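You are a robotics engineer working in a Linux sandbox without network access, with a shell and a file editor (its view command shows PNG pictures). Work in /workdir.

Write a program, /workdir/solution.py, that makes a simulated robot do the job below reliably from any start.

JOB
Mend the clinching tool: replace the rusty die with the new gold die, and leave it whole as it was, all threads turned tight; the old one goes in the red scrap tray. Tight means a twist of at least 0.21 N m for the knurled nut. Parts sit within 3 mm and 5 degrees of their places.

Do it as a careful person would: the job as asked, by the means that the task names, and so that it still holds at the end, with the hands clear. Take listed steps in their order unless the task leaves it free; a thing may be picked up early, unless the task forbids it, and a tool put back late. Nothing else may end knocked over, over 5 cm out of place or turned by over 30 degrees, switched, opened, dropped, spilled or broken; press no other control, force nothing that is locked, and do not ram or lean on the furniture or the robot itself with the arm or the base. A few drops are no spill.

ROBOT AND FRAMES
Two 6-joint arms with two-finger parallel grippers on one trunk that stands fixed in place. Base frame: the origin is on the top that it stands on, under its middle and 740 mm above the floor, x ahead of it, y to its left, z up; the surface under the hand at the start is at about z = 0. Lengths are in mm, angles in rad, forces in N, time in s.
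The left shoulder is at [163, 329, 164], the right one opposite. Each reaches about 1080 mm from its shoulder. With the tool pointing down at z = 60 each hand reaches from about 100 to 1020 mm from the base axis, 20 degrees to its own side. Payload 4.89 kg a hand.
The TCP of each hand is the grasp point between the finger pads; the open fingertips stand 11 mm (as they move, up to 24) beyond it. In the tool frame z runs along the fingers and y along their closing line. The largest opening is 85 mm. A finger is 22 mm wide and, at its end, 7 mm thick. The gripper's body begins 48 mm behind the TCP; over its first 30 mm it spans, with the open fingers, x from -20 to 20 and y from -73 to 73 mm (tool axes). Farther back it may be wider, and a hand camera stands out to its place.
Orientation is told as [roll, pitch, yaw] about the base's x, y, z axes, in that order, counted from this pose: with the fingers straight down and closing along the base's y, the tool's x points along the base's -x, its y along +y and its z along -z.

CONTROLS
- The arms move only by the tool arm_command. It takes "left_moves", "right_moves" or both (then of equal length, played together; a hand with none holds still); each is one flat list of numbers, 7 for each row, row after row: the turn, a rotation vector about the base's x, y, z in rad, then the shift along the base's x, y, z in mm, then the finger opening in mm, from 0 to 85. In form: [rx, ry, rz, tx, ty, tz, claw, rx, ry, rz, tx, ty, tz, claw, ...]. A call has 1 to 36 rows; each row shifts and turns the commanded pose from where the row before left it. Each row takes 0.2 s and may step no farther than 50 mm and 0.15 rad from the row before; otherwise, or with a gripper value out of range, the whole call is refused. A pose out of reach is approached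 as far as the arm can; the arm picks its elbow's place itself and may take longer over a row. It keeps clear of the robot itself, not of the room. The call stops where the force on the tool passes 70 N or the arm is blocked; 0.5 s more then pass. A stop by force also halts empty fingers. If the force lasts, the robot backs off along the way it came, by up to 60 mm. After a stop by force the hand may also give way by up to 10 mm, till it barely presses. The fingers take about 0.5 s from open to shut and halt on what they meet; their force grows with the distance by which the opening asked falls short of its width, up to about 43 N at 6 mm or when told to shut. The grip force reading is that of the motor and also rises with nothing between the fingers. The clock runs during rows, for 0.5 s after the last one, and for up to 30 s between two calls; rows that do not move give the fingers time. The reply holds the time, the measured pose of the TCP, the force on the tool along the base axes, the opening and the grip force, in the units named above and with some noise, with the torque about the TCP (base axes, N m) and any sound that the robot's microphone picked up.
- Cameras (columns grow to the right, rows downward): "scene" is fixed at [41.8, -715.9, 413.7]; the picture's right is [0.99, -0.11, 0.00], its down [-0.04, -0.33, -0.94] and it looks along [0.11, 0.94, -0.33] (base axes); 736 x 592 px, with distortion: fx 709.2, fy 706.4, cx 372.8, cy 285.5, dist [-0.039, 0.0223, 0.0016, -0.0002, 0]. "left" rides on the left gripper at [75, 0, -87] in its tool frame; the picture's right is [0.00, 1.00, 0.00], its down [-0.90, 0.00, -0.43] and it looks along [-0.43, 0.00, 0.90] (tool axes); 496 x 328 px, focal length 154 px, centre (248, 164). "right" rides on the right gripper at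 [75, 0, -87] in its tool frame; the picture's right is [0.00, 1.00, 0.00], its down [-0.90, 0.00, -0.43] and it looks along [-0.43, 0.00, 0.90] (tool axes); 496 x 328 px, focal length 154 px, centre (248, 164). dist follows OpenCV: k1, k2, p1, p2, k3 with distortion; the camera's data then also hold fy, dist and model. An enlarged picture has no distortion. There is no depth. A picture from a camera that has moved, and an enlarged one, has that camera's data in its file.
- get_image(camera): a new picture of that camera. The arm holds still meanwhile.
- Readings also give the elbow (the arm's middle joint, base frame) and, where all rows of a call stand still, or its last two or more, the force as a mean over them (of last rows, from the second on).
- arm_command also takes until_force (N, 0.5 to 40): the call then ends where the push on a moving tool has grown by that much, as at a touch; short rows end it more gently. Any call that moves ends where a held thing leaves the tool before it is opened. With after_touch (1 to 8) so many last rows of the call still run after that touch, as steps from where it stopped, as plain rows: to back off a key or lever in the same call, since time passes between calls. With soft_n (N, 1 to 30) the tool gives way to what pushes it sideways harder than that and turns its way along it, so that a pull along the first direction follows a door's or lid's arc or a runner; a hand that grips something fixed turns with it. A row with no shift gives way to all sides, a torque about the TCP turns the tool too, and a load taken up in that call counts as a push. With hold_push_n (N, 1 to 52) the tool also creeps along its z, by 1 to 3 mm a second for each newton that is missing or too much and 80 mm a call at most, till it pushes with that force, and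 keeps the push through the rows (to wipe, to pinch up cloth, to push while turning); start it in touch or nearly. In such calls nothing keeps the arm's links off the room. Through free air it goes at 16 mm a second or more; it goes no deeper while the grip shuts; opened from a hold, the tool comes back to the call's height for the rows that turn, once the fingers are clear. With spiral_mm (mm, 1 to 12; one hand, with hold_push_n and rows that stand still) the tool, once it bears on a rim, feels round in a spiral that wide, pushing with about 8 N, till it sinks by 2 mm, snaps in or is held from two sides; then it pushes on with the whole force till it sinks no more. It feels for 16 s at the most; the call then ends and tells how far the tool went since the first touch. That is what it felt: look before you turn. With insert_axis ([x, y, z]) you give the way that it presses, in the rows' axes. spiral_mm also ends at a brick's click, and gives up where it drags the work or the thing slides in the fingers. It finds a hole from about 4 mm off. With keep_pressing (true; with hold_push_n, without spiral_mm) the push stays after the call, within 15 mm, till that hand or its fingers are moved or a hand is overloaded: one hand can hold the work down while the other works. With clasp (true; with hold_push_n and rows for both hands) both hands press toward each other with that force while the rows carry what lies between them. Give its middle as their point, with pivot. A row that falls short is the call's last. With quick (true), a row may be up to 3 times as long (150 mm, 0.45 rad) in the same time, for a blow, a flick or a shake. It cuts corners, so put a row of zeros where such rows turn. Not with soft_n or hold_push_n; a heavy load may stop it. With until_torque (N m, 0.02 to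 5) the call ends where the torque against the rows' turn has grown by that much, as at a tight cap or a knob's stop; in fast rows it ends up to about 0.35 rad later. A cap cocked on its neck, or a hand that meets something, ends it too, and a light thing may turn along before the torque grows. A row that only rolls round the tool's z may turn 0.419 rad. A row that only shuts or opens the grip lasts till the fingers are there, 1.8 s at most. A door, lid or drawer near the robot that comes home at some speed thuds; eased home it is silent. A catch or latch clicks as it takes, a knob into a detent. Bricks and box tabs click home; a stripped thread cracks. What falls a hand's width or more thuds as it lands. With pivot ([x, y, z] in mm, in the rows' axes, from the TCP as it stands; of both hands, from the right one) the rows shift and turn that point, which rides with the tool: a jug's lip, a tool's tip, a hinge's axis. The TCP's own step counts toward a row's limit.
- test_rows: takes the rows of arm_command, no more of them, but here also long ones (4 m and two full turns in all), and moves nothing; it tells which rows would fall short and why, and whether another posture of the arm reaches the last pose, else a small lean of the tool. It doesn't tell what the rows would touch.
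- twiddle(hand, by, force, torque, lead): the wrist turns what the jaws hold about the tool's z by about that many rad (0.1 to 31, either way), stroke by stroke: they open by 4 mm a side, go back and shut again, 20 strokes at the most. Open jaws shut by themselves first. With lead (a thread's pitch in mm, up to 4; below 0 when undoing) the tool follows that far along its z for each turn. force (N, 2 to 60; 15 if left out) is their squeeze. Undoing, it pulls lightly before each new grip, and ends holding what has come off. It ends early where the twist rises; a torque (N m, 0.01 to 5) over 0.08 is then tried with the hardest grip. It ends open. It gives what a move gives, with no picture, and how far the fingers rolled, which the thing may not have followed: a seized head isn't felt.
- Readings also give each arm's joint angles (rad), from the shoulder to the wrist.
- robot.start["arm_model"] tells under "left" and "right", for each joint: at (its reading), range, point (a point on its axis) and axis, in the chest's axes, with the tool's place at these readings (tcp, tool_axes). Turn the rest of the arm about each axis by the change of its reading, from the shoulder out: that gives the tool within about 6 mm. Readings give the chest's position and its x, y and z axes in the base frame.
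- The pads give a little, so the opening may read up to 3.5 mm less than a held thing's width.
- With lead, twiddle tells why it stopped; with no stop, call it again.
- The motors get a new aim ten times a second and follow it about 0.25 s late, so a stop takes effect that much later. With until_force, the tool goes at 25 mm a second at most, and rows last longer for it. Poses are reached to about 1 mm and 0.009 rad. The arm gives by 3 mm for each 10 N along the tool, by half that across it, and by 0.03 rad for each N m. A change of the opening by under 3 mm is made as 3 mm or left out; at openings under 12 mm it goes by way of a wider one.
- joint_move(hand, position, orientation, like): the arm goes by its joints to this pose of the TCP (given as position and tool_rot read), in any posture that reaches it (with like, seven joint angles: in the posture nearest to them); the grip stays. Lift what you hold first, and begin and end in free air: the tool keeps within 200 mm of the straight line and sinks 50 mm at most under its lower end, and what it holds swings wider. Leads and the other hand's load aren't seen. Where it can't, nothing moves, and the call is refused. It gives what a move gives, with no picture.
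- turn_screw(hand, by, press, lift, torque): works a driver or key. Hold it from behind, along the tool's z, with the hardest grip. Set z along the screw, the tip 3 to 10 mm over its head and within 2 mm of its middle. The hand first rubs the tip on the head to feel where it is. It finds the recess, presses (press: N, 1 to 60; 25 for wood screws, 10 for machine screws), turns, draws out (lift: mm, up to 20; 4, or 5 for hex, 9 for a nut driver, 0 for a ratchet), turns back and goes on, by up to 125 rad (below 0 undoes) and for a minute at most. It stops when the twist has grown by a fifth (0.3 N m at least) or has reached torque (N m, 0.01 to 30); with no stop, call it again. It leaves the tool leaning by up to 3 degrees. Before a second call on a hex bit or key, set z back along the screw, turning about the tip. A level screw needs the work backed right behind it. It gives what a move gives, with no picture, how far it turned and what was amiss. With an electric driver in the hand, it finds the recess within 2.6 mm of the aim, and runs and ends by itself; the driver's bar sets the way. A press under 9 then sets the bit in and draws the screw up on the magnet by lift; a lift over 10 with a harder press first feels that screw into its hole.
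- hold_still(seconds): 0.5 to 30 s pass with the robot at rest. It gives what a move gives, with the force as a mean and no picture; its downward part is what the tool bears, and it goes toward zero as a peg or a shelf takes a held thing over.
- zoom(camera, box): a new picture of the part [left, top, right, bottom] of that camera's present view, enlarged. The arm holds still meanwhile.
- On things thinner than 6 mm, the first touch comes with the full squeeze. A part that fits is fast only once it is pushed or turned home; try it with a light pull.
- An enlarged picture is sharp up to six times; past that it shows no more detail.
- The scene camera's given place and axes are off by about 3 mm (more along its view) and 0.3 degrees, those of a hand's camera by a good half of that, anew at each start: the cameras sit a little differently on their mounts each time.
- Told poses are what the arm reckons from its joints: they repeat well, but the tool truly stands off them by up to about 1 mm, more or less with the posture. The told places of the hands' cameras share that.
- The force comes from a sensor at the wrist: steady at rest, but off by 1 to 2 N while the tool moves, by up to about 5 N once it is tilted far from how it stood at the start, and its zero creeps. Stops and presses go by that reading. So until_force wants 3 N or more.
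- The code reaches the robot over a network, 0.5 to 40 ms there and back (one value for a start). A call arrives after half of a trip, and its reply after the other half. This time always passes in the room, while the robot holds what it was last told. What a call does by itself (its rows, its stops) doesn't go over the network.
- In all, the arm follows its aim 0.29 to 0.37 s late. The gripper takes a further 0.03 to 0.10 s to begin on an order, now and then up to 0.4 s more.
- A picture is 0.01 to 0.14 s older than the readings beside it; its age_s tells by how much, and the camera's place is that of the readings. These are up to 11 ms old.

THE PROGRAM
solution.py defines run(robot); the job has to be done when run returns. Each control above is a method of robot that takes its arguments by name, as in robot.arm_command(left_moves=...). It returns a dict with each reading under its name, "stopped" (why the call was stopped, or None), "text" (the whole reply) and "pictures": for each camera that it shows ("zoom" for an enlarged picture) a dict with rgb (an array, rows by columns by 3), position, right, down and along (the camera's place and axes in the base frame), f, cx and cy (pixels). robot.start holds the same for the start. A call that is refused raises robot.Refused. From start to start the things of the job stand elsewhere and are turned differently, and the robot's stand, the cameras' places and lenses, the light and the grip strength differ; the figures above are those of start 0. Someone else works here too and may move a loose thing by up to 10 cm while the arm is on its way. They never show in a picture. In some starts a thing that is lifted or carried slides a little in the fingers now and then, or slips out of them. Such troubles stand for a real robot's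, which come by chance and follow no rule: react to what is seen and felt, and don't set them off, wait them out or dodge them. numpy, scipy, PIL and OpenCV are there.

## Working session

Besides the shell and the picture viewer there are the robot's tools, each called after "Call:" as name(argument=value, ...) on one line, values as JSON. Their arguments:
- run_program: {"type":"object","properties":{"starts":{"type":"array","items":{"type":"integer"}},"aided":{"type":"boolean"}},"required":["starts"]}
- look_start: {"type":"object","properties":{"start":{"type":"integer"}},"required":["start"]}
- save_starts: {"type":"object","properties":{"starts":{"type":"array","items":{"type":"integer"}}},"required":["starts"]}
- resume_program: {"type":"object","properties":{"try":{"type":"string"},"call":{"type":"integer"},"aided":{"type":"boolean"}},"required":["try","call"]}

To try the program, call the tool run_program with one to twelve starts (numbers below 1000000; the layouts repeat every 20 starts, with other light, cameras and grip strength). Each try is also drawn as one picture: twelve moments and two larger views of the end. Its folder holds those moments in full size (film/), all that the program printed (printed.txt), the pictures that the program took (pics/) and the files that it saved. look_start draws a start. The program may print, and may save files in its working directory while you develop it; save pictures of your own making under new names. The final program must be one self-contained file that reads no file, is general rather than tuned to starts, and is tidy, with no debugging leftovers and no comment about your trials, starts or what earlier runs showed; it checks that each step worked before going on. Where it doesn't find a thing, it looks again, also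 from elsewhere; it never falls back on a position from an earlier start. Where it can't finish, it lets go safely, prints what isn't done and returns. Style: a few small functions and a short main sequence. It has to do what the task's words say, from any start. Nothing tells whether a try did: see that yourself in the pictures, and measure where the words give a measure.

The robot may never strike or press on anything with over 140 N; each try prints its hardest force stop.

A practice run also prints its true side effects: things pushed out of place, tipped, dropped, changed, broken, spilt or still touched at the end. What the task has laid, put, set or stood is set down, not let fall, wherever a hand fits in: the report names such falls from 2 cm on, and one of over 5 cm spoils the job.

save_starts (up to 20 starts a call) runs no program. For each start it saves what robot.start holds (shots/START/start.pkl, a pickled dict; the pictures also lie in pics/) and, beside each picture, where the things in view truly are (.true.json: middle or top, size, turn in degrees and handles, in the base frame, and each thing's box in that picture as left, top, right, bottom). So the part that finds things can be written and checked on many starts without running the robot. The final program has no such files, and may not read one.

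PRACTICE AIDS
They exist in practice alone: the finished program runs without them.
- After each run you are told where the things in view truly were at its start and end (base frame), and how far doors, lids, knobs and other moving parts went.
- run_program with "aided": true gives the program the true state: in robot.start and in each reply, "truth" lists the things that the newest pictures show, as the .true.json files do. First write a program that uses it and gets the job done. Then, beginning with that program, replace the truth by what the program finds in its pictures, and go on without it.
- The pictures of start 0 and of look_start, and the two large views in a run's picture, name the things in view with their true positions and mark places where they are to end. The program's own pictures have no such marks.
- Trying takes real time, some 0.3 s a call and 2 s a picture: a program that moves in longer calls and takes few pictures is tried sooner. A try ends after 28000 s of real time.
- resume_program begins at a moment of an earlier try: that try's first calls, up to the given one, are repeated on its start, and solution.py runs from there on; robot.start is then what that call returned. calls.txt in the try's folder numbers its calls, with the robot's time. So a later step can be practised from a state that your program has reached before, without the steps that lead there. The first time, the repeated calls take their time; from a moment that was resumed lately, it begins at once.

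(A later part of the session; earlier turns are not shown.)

Call:
run_program(starts=[211,110,119,100,105,102], aided=true)

```text
start 211: the program ran to its end; ended at 258 s after 182 calls; force stops 0; side effects: none; picture: runs/035_start211/film.png
truly, at the start (base frame, mm): gold die middle [144.0, 238.0, 13.0], turned -143.0 degrees; guide bridge middle [230.0, 100.0, 53.0], turned -90.0 degrees; red spring sleeve middle [230.0, 100.0, 71.0], turned -90.0 degrees; punch middle [230.0, 100.0, 70.0], turned -90.0 degrees; knurled nut middle [230.0, 160.0, 65.0], turned -90.0 degrees; knurled nut middle [230.0, 40.0, 65.0], turned -90.0 degrees; red scrap tray top [297.0, -301.0, 4.0], turned -77.0 degrees; leaflet middle [433.0, 108.0, 133.0], turned -81.0 degrees; parts block middle [310.0, 480.0, 13.0], turned -90.0 degrees
truly, at the end (base frame, mm): gold die middle [144.0, 238.0, 13.0], turned -143.0 degrees; guide bridge middle [230.0, 100.0, 53.0], turned -90.0 degrees; red spring sleeve middle [230.0, 100.0, 71.0], turned -90.0 degrees; punch middle [230.0, 100.0, 70.0], turned 140.0 degrees; knurled nut middle [230.0, 160.0, 65.0], turned -90.0 degrees; knurled nut middle [230.0, 40.0, 65.0], turned -90.0 degrees; red scrap tray top [297.0, -301.0, 4.0], turned -77.0 degrees; leaflet middle [433.0, 108.0, 133.0], turned -81.0 degrees
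Trying again: the fingers did not get round the punch.
Trying again: the punch slipped.
Trying again: the punch slipped.
ok

start 110: the program ran to its end; ended at 244 s after 1315 calls; force stops 0; side effects: none; picture: runs/035_start110/film.png
truly, at the start (base frame, mm): gold die middle [15.0, 276.0, 13.0], turned -108.0 degrees; guide bridge middle [180.0, 100.0, 53.0], turned -90.0 degrees; red spring sleeve middle [180.0, 100.0, 71.0], turned -90.0 degrees; punch middle [180.0, 100.0, 70.0], turned -90.0 degrees; knurled nut middle [180.0, 160.0, 65.0], turned -90.0 degrees; knurled nut middle [180.0, 40.0, 65.0], turned -90.0 degrees; parts block middle [260.0, 480.0, 13.0], turned -90.0 degrees; red scrap tray middle [218.0, -243.0, 18.0], turned -80.0 degrees; leaflet middle [375.0, 109.0, 133.0], turned -88.0 degrees
truly, at the end (base frame, mm): gold die middle [15.0, 276.0, 13.0], turned -108.0 degrees; guide bridge middle [180.0, 100.0, 53.0], turned -90.0 degrees; red spring sleeve middle [180.0, 100.0, 71.0], turned -90.0 degrees; punch middle [180.0, 100.0, 70.0], turned 19.0 degrees; knurled nut middle [180.0, 160.0, 65.0], turned -90.0 degrees; knurled nut middle [180.0, 40.0, 65.0], turned -90.0 degrees; rusty die middle [180.0, 100.0, 27.0], turned -90.0 degrees; red scrap tray top [218.0, -243.0, 4.0], turned -80.0 degrees; leaflet middle [375.0, 109.0, 133.0], turned -88.0 degrees; red scrap tray middle [218.0, -243.0, 18.0], turned -80.0 degrees
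ok

start 119: the program ran to its end; ended at 60 s after 29 calls; force stops 0; side effects: clinch punch is still touched; picture: runs/035_start119/film.png
truly, at the start (base frame, mm): gold die middle [192.0, 170.0, 13.0], turned -16.0 degrees; guide bridge middle [180.0, 0.0, 53.0], turned -90.0 degrees; red spring sleeve middle [180.0, 0.0, 71.0], turned -90.0 degrees; punch middle [180.0, 0.0, 70.0], turned -90.0 degrees; knurled nut middle [180.0, 60.0, 65.0], turned -90.0 degrees; knurled nut middle [180.0, -60.0, 65.0], turned -90.0 degrees; red scrap tray top [378.0, -346.0, 4.0], turned -105.0 degrees; leaflet middle [399.0, 40.0, 133.0], turned -98.0 degrees; red scrap tray middle [378.0, -346.0, 18.0], turned -105.0 degrees; parts block middle [260.0, 380.0, 13.0], turned -90.0 degrees
truly, at the end (base frame, mm): gold die middle [192.0, 170.0, 13.0], turned -16.0 degrees; guide bridge middle [180.0, 0.0, 53.0], turned -90.0 degrees; red spring sleeve middle [180.0, 0.0, 71.0], turned -90.0 degrees; punch middle [182.0, -179.0, 40.0], turned -90.0 degrees; knurled nut middle [180.0, 60.0, 65.0], turned -90.0 degrees; knurled nut middle [180.0, -60.0, 65.0], turned -90.0 degrees; red scrap tray middle [378.0, -346.0, 18.0], turned -105.0 degrees; leaflet middle [399.0, 40.0, 133.0], turned -98.0 degrees
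Traceback (most recent call last):
  File "solution.py", line 1169, in run
    _run(SPY)
    ~~~~^^^^^
  File "solution.py", line 1183, in _run
    b.travel(g); b.hand.move(g, step=5, until_force=4); b.release()
    ~~~~~~~~^^^
  File "solution.py", line 545, in travel
    raise Failed("there is no clear way")
<run_path>.Failed: there is no clear way

start 100: the program ran to its end; ended at 187 s after 262 calls; force stops 0; side effects: none; picture: runs/035_start100/film.png
truly, at the start (base frame, mm): gold die middle [86.0, 44.0, 13.0], turned -21.0 degrees; guide bridge middle [180.0, 200.0, 53.0], turned -90.0 degrees; red spring sleeve middle [180.0, 200.0, 71.0], turned -90.0 degrees; punch middle [180.0, 200.0, 70.0], turned -90.0 degrees; knurled nut middle [180.0, 260.0, 65.0], turned -90.0 degrees; knurled nut middle [180.0, 140.0, 65.0], turned -90.0 degrees; red scrap tray top [167.0, -113.0, 4.0], turned -52.0 degrees; leaflet middle [489.0, 129.0, 133.0], turned -80.0 degrees; parts block middle [260.0, 580.0, 13.0], turned -90.0 degrees
truly, at the end (base frame, mm): gold die middle [86.0, 44.0, 13.0], turned -21.0 degrees; guide bridge middle [180.0, 200.0, 53.0], turned -90.0 degrees; red spring sleeve middle [180.0, 200.0, 71.0], turned -90.0 degrees; punch middle [180.0, 200.0, 70.0], turned -172.0 degrees; knurled nut middle [180.0, 260.0, 65.0], turned -90.0 degrees; knurled nut middle [180.0, 140.0, 65.0], turned -90.0 degrees; rusty die middle [180.0, 200.0, 27.0], turned -90.0 degrees; red scrap tray top [167.0, -113.0, 4.0], turned -52.0 degrees; leaflet middle [489.0, 129.0, 133.0], turned -80.0 degrees; red scrap tray middle [167.0, -113.0, 18.0], turned -52.0 degrees
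Trying again: the punch or its place is out of reach.
ok

start 105: the program ran to its end; ended at 280 s after 307 calls; force stops 0; side effects: none; picture: runs/035_start105/film.png
truly, at the start (base frame, mm): gold die middle [365.0, 273.0, 13.0], turned -151.0 degrees; guide bridge middle [280.0, 150.0, 53.0], turned -90.0 degrees; red spring sleeve middle [280.0, 150.0, 71.0], turned -90.0 degrees; punch middle [280.0, 150.0, 70.0], turned -90.0 degrees; knurled nut middle [280.0, 210.0, 65.0], turned -90.0 degrees; knurled nut middle [280.0, 90.0, 65.0], turned -90.0 degrees; red scrap tray top [270.0, -239.0, 4.0], turned -82.0 degrees; leaflet middle [518.0, 129.0, 133.0], turned -89.0 degrees; parts block middle [360.0, 530.0, 13.0], turned -90.0 degrees
truly, at the end (base frame, mm): gold die middle [365.0, 273.0, 13.0], turned -151.0 degrees; guide bridge middle [280.0, 150.0, 53.0], turned -90.0 degrees; red spring sleeve middle [280.0, 150.0, 71.0], turned -90.0 degrees; punch middle [280.0, 150.0, 70.0], turned -9.0 degrees; knurled nut middle [280.0, 210.0, 65.0], turned -90.0 degrees; knurled nut middle [280.0, 90.0, 65.0], turned -90.0 degrees; red scrap tray top [270.0, -239.0, 4.0], turned -82.0 degrees; leaflet middle [518.0, 129.0, 133.0], turned -89.0 degrees
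Trying again: the fingers did not get round the punch.
Trying again: the fingers did not get round the punch.
ok

start 102: the program ran to its end; ended at 228 s after 138 calls; force stops 0; side effects: none; picture: runs/035_start102/film.png
truly, at the start (base frame, mm): gold die middle [176.0, 104.0, 13.0], turned -127.0 degrees; guide bridge middle [280.0, 50.0, 53.0], turned -90.0 degrees; red spring sleeve middle [280.0, 50.0, 71.0], turned -90.0 degrees; punch middle [280.0, 50.0, 70.0], turned -90.0 degrees; knurled nut middle [280.0, 110.0, 65.0], turned -90.0 degrees; knurled nut middle [280.0, -10.0, 65.0], turned -90.0 degrees; red scrap tray top [418.0, -339.0, 4.0], turned -53.0 degrees; leaflet middle [483.0, 50.0, 133.0], turned -87.0 degrees; red scrap tray middle [418.0, -339.0, 18.0], turned -53.0 degrees
truly, at the end (base frame, mm): gold die middle [176.0, 104.0, 13.0], turned -127.0 degrees; guide bridge middle [280.0, 50.0, 53.0], turned -90.0 degrees; red spring sleeve middle [280.0, 50.0, 71.0], turned -90.0 degrees; punch middle [280.0, 50.0, 70.0], turned 78.0 degrees; knurled nut middle [280.0, 110.0, 65.0], turned -90.0 degrees; knurled nut middle [280.0, -10.0, 65.0], turned -90.0 degrees; rusty die middle [280.0, 50.0, 27.0], turned -90.0 degrees; red scrap tray top [418.0, -339.0, 4.0], turned -53.0 degrees; leaflet middle [483.0, 50.0, 133.0], turned -87.0 degrees
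Trying again: the fingers did not get round the punch.
Trying again: the fingers did not get round the punch.
ok
```

```bash
cd /workdir && ls dev runs | head -100 && wc -l dev/main.py && cat dev/build.py
```

```text
dev:
build.py
cal.pkl
debug.py
e1.py
e2.py
e3.py
e4.py
e5.py
e6.py
e7.py
e8.py
e9.py
final_a.py
lg.sh
lib0.py
lib1.py
main.py
main_v1.py
main_v2.py
main_v3.py
main_v4.py
main_v5.py
main_v6.py
main_v7.py
main_v8.py
mont.py
ov.py
shapes.py
t1.py
t10.py
t11.py
t12.py
t13.py
t14.py
t15.py
t16.py
t17.py
t18.py
t19.py
t2.py
t20.py
t21.py
t22.py
t23.py
t3.py
t4.py
t5.py
t6.py
t7.py
t8.py
t9.py
vis.py
x_drop.py
x_hole.py
x_reach.py
x_topple.py
x_txt.py

runs:
002_start1
003_start9
004_start1
005_start1
006_start1
007_start10
008_start3
009_start0
010_start0
011_start0
012_start22
012_start26
012_start29
012_start30
012_start33
012_start34
013_start21
013_start25
014_start22
014_start25
014_start30
014_start33
015_start20
015_start21
015_start23
015_start24
015_start26
015_start27
015_start28
015_start29
015_start31
015_start32
015_start34
015_start35
016_start20
017_start40
017_start41
017_start47
017_start49
017_start50
1118 dev/main.py
import sys,re
s=open('/workdir/dev/main.py').read()
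if sys.argv[1]=='dev': s+=open('/workdir/dev/debug.py').read()+''.join(open('/workdir/dev/'+f).read() for f in sys.argv[2:])
else: s=''.join(l for l in s.splitlines(True) if not l.rstrip().endswith('#D'))
compile(s,'solution.py','exec'); open('/workdir/solution.py','w').write(s)
```

```bash
cd /workdir && sed -n 1,420p dev/main.py
```

```text
"""Replaces the rusty die of the clinching tool by the gold one.

The right hand takes the tool apart, puts the old die in the tray and builds the tool up again in the
leaflet's order. Its camera finds each thing by colour, then measures it by fitting its outline.
"""
import re
from itertools import islice

import cv2
import numpy as np
from numpy.linalg import inv, norm
from scipy.optimize import minimize
from scipy.spatial.transform import Rotation

X, Y, Z = np.eye(3)
TURN = 2 * np.pi
TIP = 23.5          # the fingertips stand so far beyond the TCP when they hold a part
PITCH = 1.25        # of the studs' thread
TIGHT = 0.36        # twist given to the nuts, N m
CLEAR = 12          # room kept between the travelling hand and all things
CEILING = 450.0     # and the height that it stays under
HUB = (260, 40, 0)  # here the hand can turn every way
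MAST = 150          # nearer than this x the robot's own mast hinders the arm
GOOD_FIT = 0.3
VIEWS = [(200, 100, 350), (380, 100, 350), (300, -150, 350), (280, 350, 350), (130, -180, 350), (130, 240, 350)]
TONES = {"table": (0, 0), "blue": (-0.05, 0.42), "grey": (0.16, 0.1), "gold": (0.38, -0.8),
         "wood": (0.38, -0.23), "red": (0.85, 0.04), "rust": (0.63, -0.18)}
CELL = 3.0
GRID = np.mgrid[-150:750:CELL, -600:800:CELL, 0:1][..., 0].transpose(1, 2, 0)


class Failed(Exception):
    """A step did not work."""


class GiveUp(Exception):
    """Trying again is of no use, or not safe."""


# ---------------------------------------------------------------- shapes

def frame(x=0.0, y=0.0, z=0.0, roll=0.0, pitch=0.0, yaw=0.0):
    pose = np.eye(4)
    pose[:3, :3] = Rotation.from_euler("xyz", [roll, pitch, yaw]).as_matrix()
    pose[:3, 3] = x, y, z
    return pose


def apply(pose, points):
    return np.asarray(points) @ pose[:3, :3].T + pose[:3, 3]


def heading(pose):
    return np.arctan2(pose[1, 0], pose[0, 0])


def tilt(pose):
    return np.arccos(np.clip(pose[2, 2], -1, 1))


def square(reach, step):
    """The points of a level grid around the origin."""
    return np.mgrid[-reach:reach + 0.1:step, -reach:reach + 0.1:step, 0:1][..., 0].transpose(1, 2, 0)


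def spread(points, gap):
    """Those of the points, in their order, that lie farther than a gap from all kept before them."""
    kept = []
    for point in points:
        if all(norm(point - other) > gap for other in kept):
            kept.append(point)
            yield point


class Tube:
    """An upright cylinder with a bore and a chamfered top."""

    def __init__(self, radius, foot, top, bore=0.0, chamfer=0.0, x=0.0):
        self.radius, self.foot, self.top, self.bore, self.chamfer, self.axis = radius, foot, top, bore, chamfer, x * X

    def gap(self, points):
        r, z = norm((points - self.axis)[..., :2], axis=-1), points[..., 2]
        rim = np.minimum(self.radius, self.radius - self.chamfer + self.top - np.minimum(z, self.top))
        return np.max([r - rim, (self.bore or -np.inf) - r, self.foot - z, z - self.top], 0)

    def lines(self, eye):
        rings = {(self.radius, self.foot), (self.radius, self.top - self.chamfer),
                 (self.radius - self.chamfer, self.top)}
        rings |= {(self.bore, self.foot), (self.bore, self.top)} if self.bore else set()
        for r, z in rings:
            a = np.linspace(0, TURN, int(3 * r) + 9)
            yield self.axis + np.c_[r * np.cos(a), r * np.sin(a), np.full(len(a), z)]
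        x, y, _ = eye - self.axis
        if np.hypot(x, y) > self.radius:
            for a in np.arctan2(y, x) + np.array([1, -1]) * np.arccos(self.radius / np.hypot(x, y)):
                side = self.axis + self.radius * np.array([np.cos(a), np.sin(a), 0])
                yield np.linspace(side + self.foot * Z, side + self.top * Z, int(self.top - self.foot) // 2 + 2)


class Box:
    def __init__(self, length, width, foot, top, x=0.0, y=0.0):
        self.half, self.top = np.array([length, width, top - foot]) / 2, top
        self.middle = np.array([x, y, (top + foot) / 2])

    def gap(self, points):
        return (np.abs(points - self.middle) - self.half).max(-1)

    def lines(self, eye):
        for k in range(3):
            for signs in ([1, 1, 1], [1, 1, -1], [1, -1, 1], [1, -1, -1]):
                end = self.half * np.roll(signs, k)
                yield self.middle + np.linspace(end, end - 2 * end[k] * np.eye(3)[k], int(self.half[k] / 2) + 2)


class Thing:
    """Something on the bench. A part also has the height over its foot down to which the fingers may
    reach, and the tilts at which it can lie."""

    def __init__(self, name, colours, size, shape, low=0.0, rests=(0, np.pi / 2, np.pi)):
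        self.name, self.size, self.shape, self.low, self.rests = name, size, shape, low, rests
        self.colours = colours.split()
        self.top = max(solid.top for solid in shape)
        self.middle = self.top / 2 * Z
        self.points = np.vstack([line for solid in shape for line in solid.lines(1e3 * Z)])
        self.radius = norm(self.points - self.middle, axis=1).max()
        self.waist = self.points[self.points[:, 1] > size[1] / 2 - 1, 2].mean()
        self.round = isinstance(shape[0], Tube)
        self.pose = self.place = None

    def gap(self, points):
        local = apply(inv(self.pose), points)
        return np.min([solid.gap(local) for solid in self.shape], 0)

    def skew(self, pose):
        return np.abs(tilt(pose) - self.rests).min()

    def resting(self, x=0.0, y=0.0, pitch=0.0, yaw=0.0):
        """Its pose on the table, tilted and turned so, with its middle over a point."""
        pose = frame(pitch=pitch, yaw=yaw)
        pose[:3, 3] = np.r_[(x, y) - apply(pose, self.middle)[:2], -apply(pose, self.points)[:, 2].min()]
        return pose


class Place:
    """A pose for a part, on a carrier or on the table."""

    def __init__(self, pose, carrier=None):
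        self.local, self.carrier = pose, carrier

    @property
    def pose(self):
        return self.local if self.carrier is None else self.carrier.pose @ self.local


# ---------------------------------------------------------------- pictures

def project(pic, points):
    """Pixel columns and rows of points."""
    ray = np.asarray(points) - pic["position"]
    depth = np.maximum(ray @ pic["along"], 1.0)
    return np.stack([pic["cx"] + pic["f"] * (ray @ pic["right"]) / depth,
                     pic["cy"] + pic["f"] * (ray @ pic["down"]) / depth], -1)


def sample(image, pixels):
    return cv2.remap(np.asarray(image, np.float32), (pixels - 0.5).astype(np.float32), None, cv2.INTER_LINEAR)


def tones(pic):
    """Log of red over green, of blue over green and of the brightest of the three, for each pixel."""
    red, green, blue = logs = np.log(cv2.GaussianBlur(pic["rgb"], (0, 0), 0.7) + 4.0).transpose(2, 0, 1)
    return np.dstack([red - green, blue - green, logs.max(0)])


def silhouette(pic, thing, pose, margin=0):
    mask = np.zeros(pic["rgb"].shape[:2], np.uint8)
    for solid in thing.shape:
        corners = project(pic, apply(pose, np.vstack(list(solid.lines(1e3 * Z)))))
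        cv2.fillConvexPoly(mask, cv2.convexHull(corners.astype(np.int32)), 1)
    return (cv2.dilate if margin > 0 else cv2.erode)(mask, np.ones((2 * abs(margin) + 1,) * 2)) > 0


def share(mask, region):
    return mask[region].sum() / (region.sum() + 1)


def standing_out(pic, mask, part, pose):
    """How much more of a mask lies within a part's silhouette than around it, from -1 to 1."""
    inside = silhouette(pic, part, pose)
    around = silhouette(pic, part, pose, 14) & ~silhouette(pic, part, pose, 5)
    return share(mask, inside) - share(mask, around)


def match_box(chart, length, width, yaws, open_end=False):
    """Pose and rating of the rectangle that best fits a chart of votes from -1 to 1."""
    x, y, _ = square(CELL * (np.hypot(length, width) // (2 * CELL) + 6), CELL).transpose(2, 0, 1)
    found = []
    for yaw in yaws:
        u, v = x * np.cos(yaw) + y * np.sin(yaw), y * np.cos(yaw) - x * np.sin(yaw)
        gap = np.maximum(np.abs(u) - length / 2, np.abs(v) - width / 2)
        inside, around = gap < 0, (gap >= 0) & (gap < 12) & ((u < length / 2) | (not open_end))
        rating = cv2.filter2D(chart, -1, (inside / inside.sum() - around / around.sum()) / 2)
        found.append((frame(*GRID.reshape(-1, 3)[rating.argmax()], yaw=yaw), rating.max()))
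    return best_of(found)


def best_of(rated):
    return max(rated, key=lambda pair: pair[1])


def outline(shape, eye):
    """Points on the edges of a shape that show from the eye, and the edges' directions."""
    lines = [line for solid in shape for line in solid.lines(eye)]
    points = np.vstack([(line[1:] + line[:-1]) / 2 for line in lines])
    ways = np.vstack([np.diff(line, axis=0) for line in lines])
    path = points + np.geomspace(0.4, 120, 24)[:, None, None] * (eye - points) / norm(eye - points, axis=1)[:, None]
    shown = np.min([solid.gap(path).min(0) for solid in shape], 0) > -0.1
    return points[shown], ways[shown]


def slopes(pic, sigma):
    """The slopes of the blurred picture along its rows and its columns."""
    if sigma not in pic:
        image = cv2.GaussianBlur(np.log(pic["rgb"].astype(np.float32) + 20), (0, 0), sigma)
        pic[sigma] = [cv2.Sobel(image, -1, *order, scale=sigma / 8) for order in ((1, 0), (0, 1))]
    return pic[sigma]


def edge_match(pic, shape, pose, blur, every=1):
    """A function that rates poses near the given one by how well the outline lies on the picture's edges."""
    points, ways = (rows[::every] for rows in outline(shape, apply(inv(pose), pic["position"])))
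    along = project(pic, apply(pose, points + 0.1 * ways)) - project(pic, apply(pose, points))
    along = (along / (norm(along, axis=1, keepdims=True) + 1e-9)).astype(np.float32)
    du, dv = slopes(pic, max(1.0, round(blur * pic["f"] / norm(pose[:3, 3] - pic["position"]), 1)))

    def rate(poses):
        pixels = project(pic, points @ poses[:, :3, :3].transpose(0, 2, 1) + poses[:, None, :3, 3])
        u, v = sample(du, pixels), sample(dv, pixels)
        across = norm(u * along[:, 1:] - v * along[:, :1], axis=-1)
        lengthwise = norm(u * along[:, :1] + v * along[:, 1:], axis=-1)
        return (np.maximum(across - lengthwise, 0) / (across + 0.06)).mean(1)
    return rate


def fit(pics, shape, pose, shifts, turns=(), pivot=(0, 0, 0)):
    """The best pose within plus or minus each of the shifts and turns, and its rating from 0 to 1."""
    size = norm(outline(shape, 1e3 * Z)[0] - pivot, axis=1).mean()
    spans = np.array([norm(shift) for shift in shifts] + [norm(turn) * size for turn in turns])
    pivot = apply(pose, pivot)

    def poses(steps):
        parts = np.clip(steps / spans, -1, 1)
        spin = Rotation.from_rotvec(parts[:, len(shifts):] @ np.reshape(turns, (-1, 3))).as_matrix()
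        out = np.tile(pose, (len(steps), 1, 1))
        out[:, :3, :3] = spin @ pose[:3, :3]
        out[:, :3, 3] = spin @ (pose[:3, 3] - pivot) + pivot + parts[:, :len(shifts)] @ np.array(shifts)
        return out

    def rate(steps):
        return np.mean([match(poses(steps)) for match in matches], 0)

    random = np.random.default_rng(0)
    steps = random.uniform(-1, 1, (2000, len(spans))) * spans
    best = np.zeros((1, len(spans)))
    for blur, spread in ((1.0, 1.4), (0.8, 0.9), (0.5, 0.6), (0.35, 0.35), (0.2, 0.2), (0.15, 0)):
        matches = [edge_match(pic, shape, poses(best[:1])[0], blur) for pic in pics]
        steps = np.vstack([best, steps])
        best = steps[np.argsort(-rate(steps))[:20]]
        steps = np.repeat(best, 25, 0) + random.normal(0, spread, (500, len(spans)))
    found = minimize(lambda step: -rate(step[None])[0], best[0], method="Nelder-Mead", options=dict(
        xatol=0.01, initial_simplex=best[0] + 0.3 * np.eye(len(spans) + 1, len(spans))))
    return poses(found.x[None])[0], -found.fun


def likely_poses(pics, masks, part, spot, things, tilts):
    """For each tilt, the poses of a part lying near a spot that best suit the pictures and their masks."""
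    ground = spot + square(140, 2)
    height = np.zeros(ground.shape[:2])
    for z in range(1, 100, 2):
        for thing in things:
            height[thing.gap(ground + z * Z) < 0] = z + 1
    shifts = square(45, 3).reshape(-1, 3)
    for pitch in tilts:
        found, turns = [], 1 if part.round and abs(np.sin(pitch)) < 0.01 else int(1.4 * part.radius)
        for yaw in np.arange(turns) * TURN / turns:
            pose = part.resting(*spot[:2], pitch, yaw)
            core = apply(pose, (part.points[::3] - part.middle) * (1 - 2.5 / part.radius) + part.middle)
            cells = np.round((core[:, :2] + shifts[:, None, :2] - ground[0, 0, :2]) / 2).astype(int).clip(0, 140)
            moves = shifts + (height[cells[..., 0], cells[..., 1]] - core[:, 2]).max(1, initial=0)[:, None] * Z
            poses = np.tile(pose, (len(moves), 1, 1))
            poses[:, :3, 3] += moves
            ratings = sum(edge_match(pic, part.shape, pose, 1.2, 2)(poses)
                          + 0.3 * sample(mask, project(pic, core[::3] + moves[:, None])).mean(1)
                          for pic, mask in zip(pics, masks))
            found.append((poses[ratings.argmax()], ratings.max()))
        yield from (pose for pose, _ in sorted(found, key=lambda pair: -pair[1])[:max(1, 12 // len(tilts))])


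# ---------------------------------------------------------------- the hand

class Hand:
    """One arm with its camera. Its goals are x, y, z, roll, pitch and a yaw that counts whole turns."""

    SLACK = np.repeat([0.5, 0.004], 3)

    def __init__(self, robot, side):
        self.robot, self.side, self.claw, self.stop, self.probes = robot, side, 85.0, "", 0
        self.read(robot.start, None)
        self.base = np.array(robot.start["arm_model"][side]["point"][0], float)
        pic, back = robot.start["pictures"][side], inv(self.pose)
        self.camera = dict(pic, position=apply(back, pic["position"]),
                           **{axis: back[:3, :3] @ pic[axis] for axis in ("right", "down", "along")})
        self.camera_error = np.zeros(3)

    def read(self, reply, aim):
        position, turn, joints, torque, width = (np.array(reply[f"{self.side}_{key}"], float) for key in (
            "position", "tool_rot", "joint angles", "torque", "width"))
        self.force = np.array(reply[f"{self.side}_wrist_force"])  #D
        turn[2] += TURN * np.round((joints[0] - joints[6] - turn[2]) / TURN)
        self.at, self.twist, self.width = np.r_[position, turn], torque[2], float(width)
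        self.pose, self.middle_yaw = frame(*self.at), joints[0]
        if aim is None:
            self.aim = self.at
        else:
            self.aim = self.at + np.clip(0.7 * (aim - self.at), -self.SLACK, self.SLACK)

    def rows(self, goals, step, turn):
        rows = []
        for start, goal in zip([self.aim, *goals], goals):
            count = int(max(norm((goal - start)[:3]) / step, norm((goal - start)[3:], 1) / turn)) + 1
            path = np.linspace(start, goal, count + 1)
            spins = Rotation.from_euler("xyz", path[:, 3:])
            rows += np.c_[(spins[1:] * spins[:-1].inv()).as_rotvec(), np.diff(path[:, :3], axis=0),
                          np.full(count, self.claw)].tolist()
        return rows

    def move(self, *goals, claw=None, step=40, turn=0.14, **options):
        """Passes through the goals. Tells whether it did so without being stopped."""
        self.claw = self.claw if claw is None else claw
        goals = goals or [self.aim]
        rows = self.rows(goals, step, turn)
        for first in range(0, len(rows), 36):
            reply = self.robot.arm_command(**{f"{self.side}_moves": sum(rows[first:first + 36], [])}, **options)
            self.stop = reply["stopped"] or ("out of reach" if "out of reach" in reply["text"] else "")
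            if self.stop:
                break
        self.read(reply, None if self.stop else goals[-1])
        return not self.stop

    def shortfalls(self, *goals):
        """The rows on the way through the goals that would fall short, counted from the last."""
        self.probes += 1
        if self.probes > 3000:
            raise GiveUp("no way was found for the arm")
        rows = self.rows(goals, 400, 1.0)
        text = self.robot.test_rows(**{f"{self.side}_moves": sum(rows, [])})["text"]
        return {len(rows) - int(row) for row in re.findall(r"\d+", text.split("(")[0])}

    def reaches(self, goal, spare=0):
        """Tells whether the arm can come down on a goal, with so many mm and degrees to spare at its limits."""
        out = spare * np.r_[(goal[:2] - self.base[:2]) / norm(goal[:2] - self.base[:2]), 0, 0, 0, np.radians(1)]
        return not self.shortfalls(raised(goal + out, 40), raised(goal - out, -8)) & {0, 1}

    def picture(self, point=None, radius=None):
        """The camera's whole view, or the part of it around a point."""
        half = middle = whole = np.array(self.camera["rgb"].shape[1::-1]) / 2
        if point is not None:
            local = apply(inv(self.pose), point) - self.camera_error
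            depth = (local - self.camera["position"]) @ self.camera["along"]
            half = whole * np.clip(self.camera["f"] * radius / depth / whole[1], 0.17, 1)
            middle = np.clip(project(self.camera, local), half, 2 * whole - half)
        pic = self.robot.zoom(camera=self.side, box=np.r_[middle - half, middle + half].tolist())["pictures"]["zoom"]
        pic = dict(pic, **{axis: np.array(pic[axis], float) for axis in ("right", "down", "along")})
        return dict(pic, position=pic["position"] + self.pose[:3, :3] @ self.camera_error)

    def balls(self, goal, opening):
        """Middles and radii of balls that fill the fingers, the gripper, its camera and the wrist."""
        finger = [(x, y, -TIP, 0) for x in (-11, 0, 11) for y in (0, 7)]
        finger += [(0, 8, 0, 11), (0, 18, 28, 15), (0, 50 - opening / 2, 60, 23)]
        balls = np.array([(x, side * (y + opening / 2), z, r) for x, y, z, r in finger for side in (-1, 1)]
                         + [(0, 0, 110, 48), (-78, 0, 92, 26), (0, 0, 180, 55), (0, 0, 242, 72)])
        pose = frame(*goal)
        middles = apply(pose, balls[:, :3])
        x, y, _ = middles[-1] - self.base
        swing = np.arctan2(y, x) - np.arcsin(133 / max(np.hypot(x, y), 133))
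        left = np.array([-np.sin(swing), np.cos(swing), 0])
        inward = np.cross(pose[:3, 2], left)
        joint = middles[-1] + 100 * inward / norm(inward)
        return np.c_[np.vstack([middles, joint, joint - 127 * left]), np.r_[balls[:, 3], 80, 80]]


def raised(goal, by):
    return goal + [0, 0, by, 0, 0, 0]


def at_height(goal, z):
    return raised(goal, z - goal[2])


def grip_on(part, lean):
    """The pose of a part in a hand that leans by so much from the part's axis."""
    aside = np.clip(11 * np.sin(lean), -4, 4) * (1 if abs(lean) < np.pi / 2 else -1.5)
    rise = (11 - abs(aside)) * abs(np.sin(lean))
    low = part.low if abs(lean) < 0.6 else max(2, part.top - 24)
    tips = low + rise if abs(lean) < np.pi / 2 else part.top - 1.5 - rise
    return inv(frame(z=tips, pitch=lean) @ frame(x=-aside, z=TIP))


def grips(part):
    """The ways to hold a part: from its top, from its side only to shift it as it lies, and from its foot."""
    yield from (grip_on(part, lean) for lean in (0, -0.3, 0.3, -0.5, -0.7, 0.7, -0.9, 0.9))
    for lean in (-part.rests[1], part.rests[1]) if part.round else ():
        yield inv(frame(z=part.waist, pitch=lean) @ frame(z=TIP - 8))
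    yield from (grip_on(part, lean) for lean in (-2.35, 2.35, np.pi))


def goal_for(pose, grip, near=1.0):
    """The hand's goal that gives a gripped part this pose, with its yaw near the given one."""
    hand = pose @ inv(grip)
    roll, pitch, yaw = np.arctan2(*hand[2, 1:3]), np.arctan2(-hand[2, 0], norm(hand[2, 1:3])), heading(hand)
```

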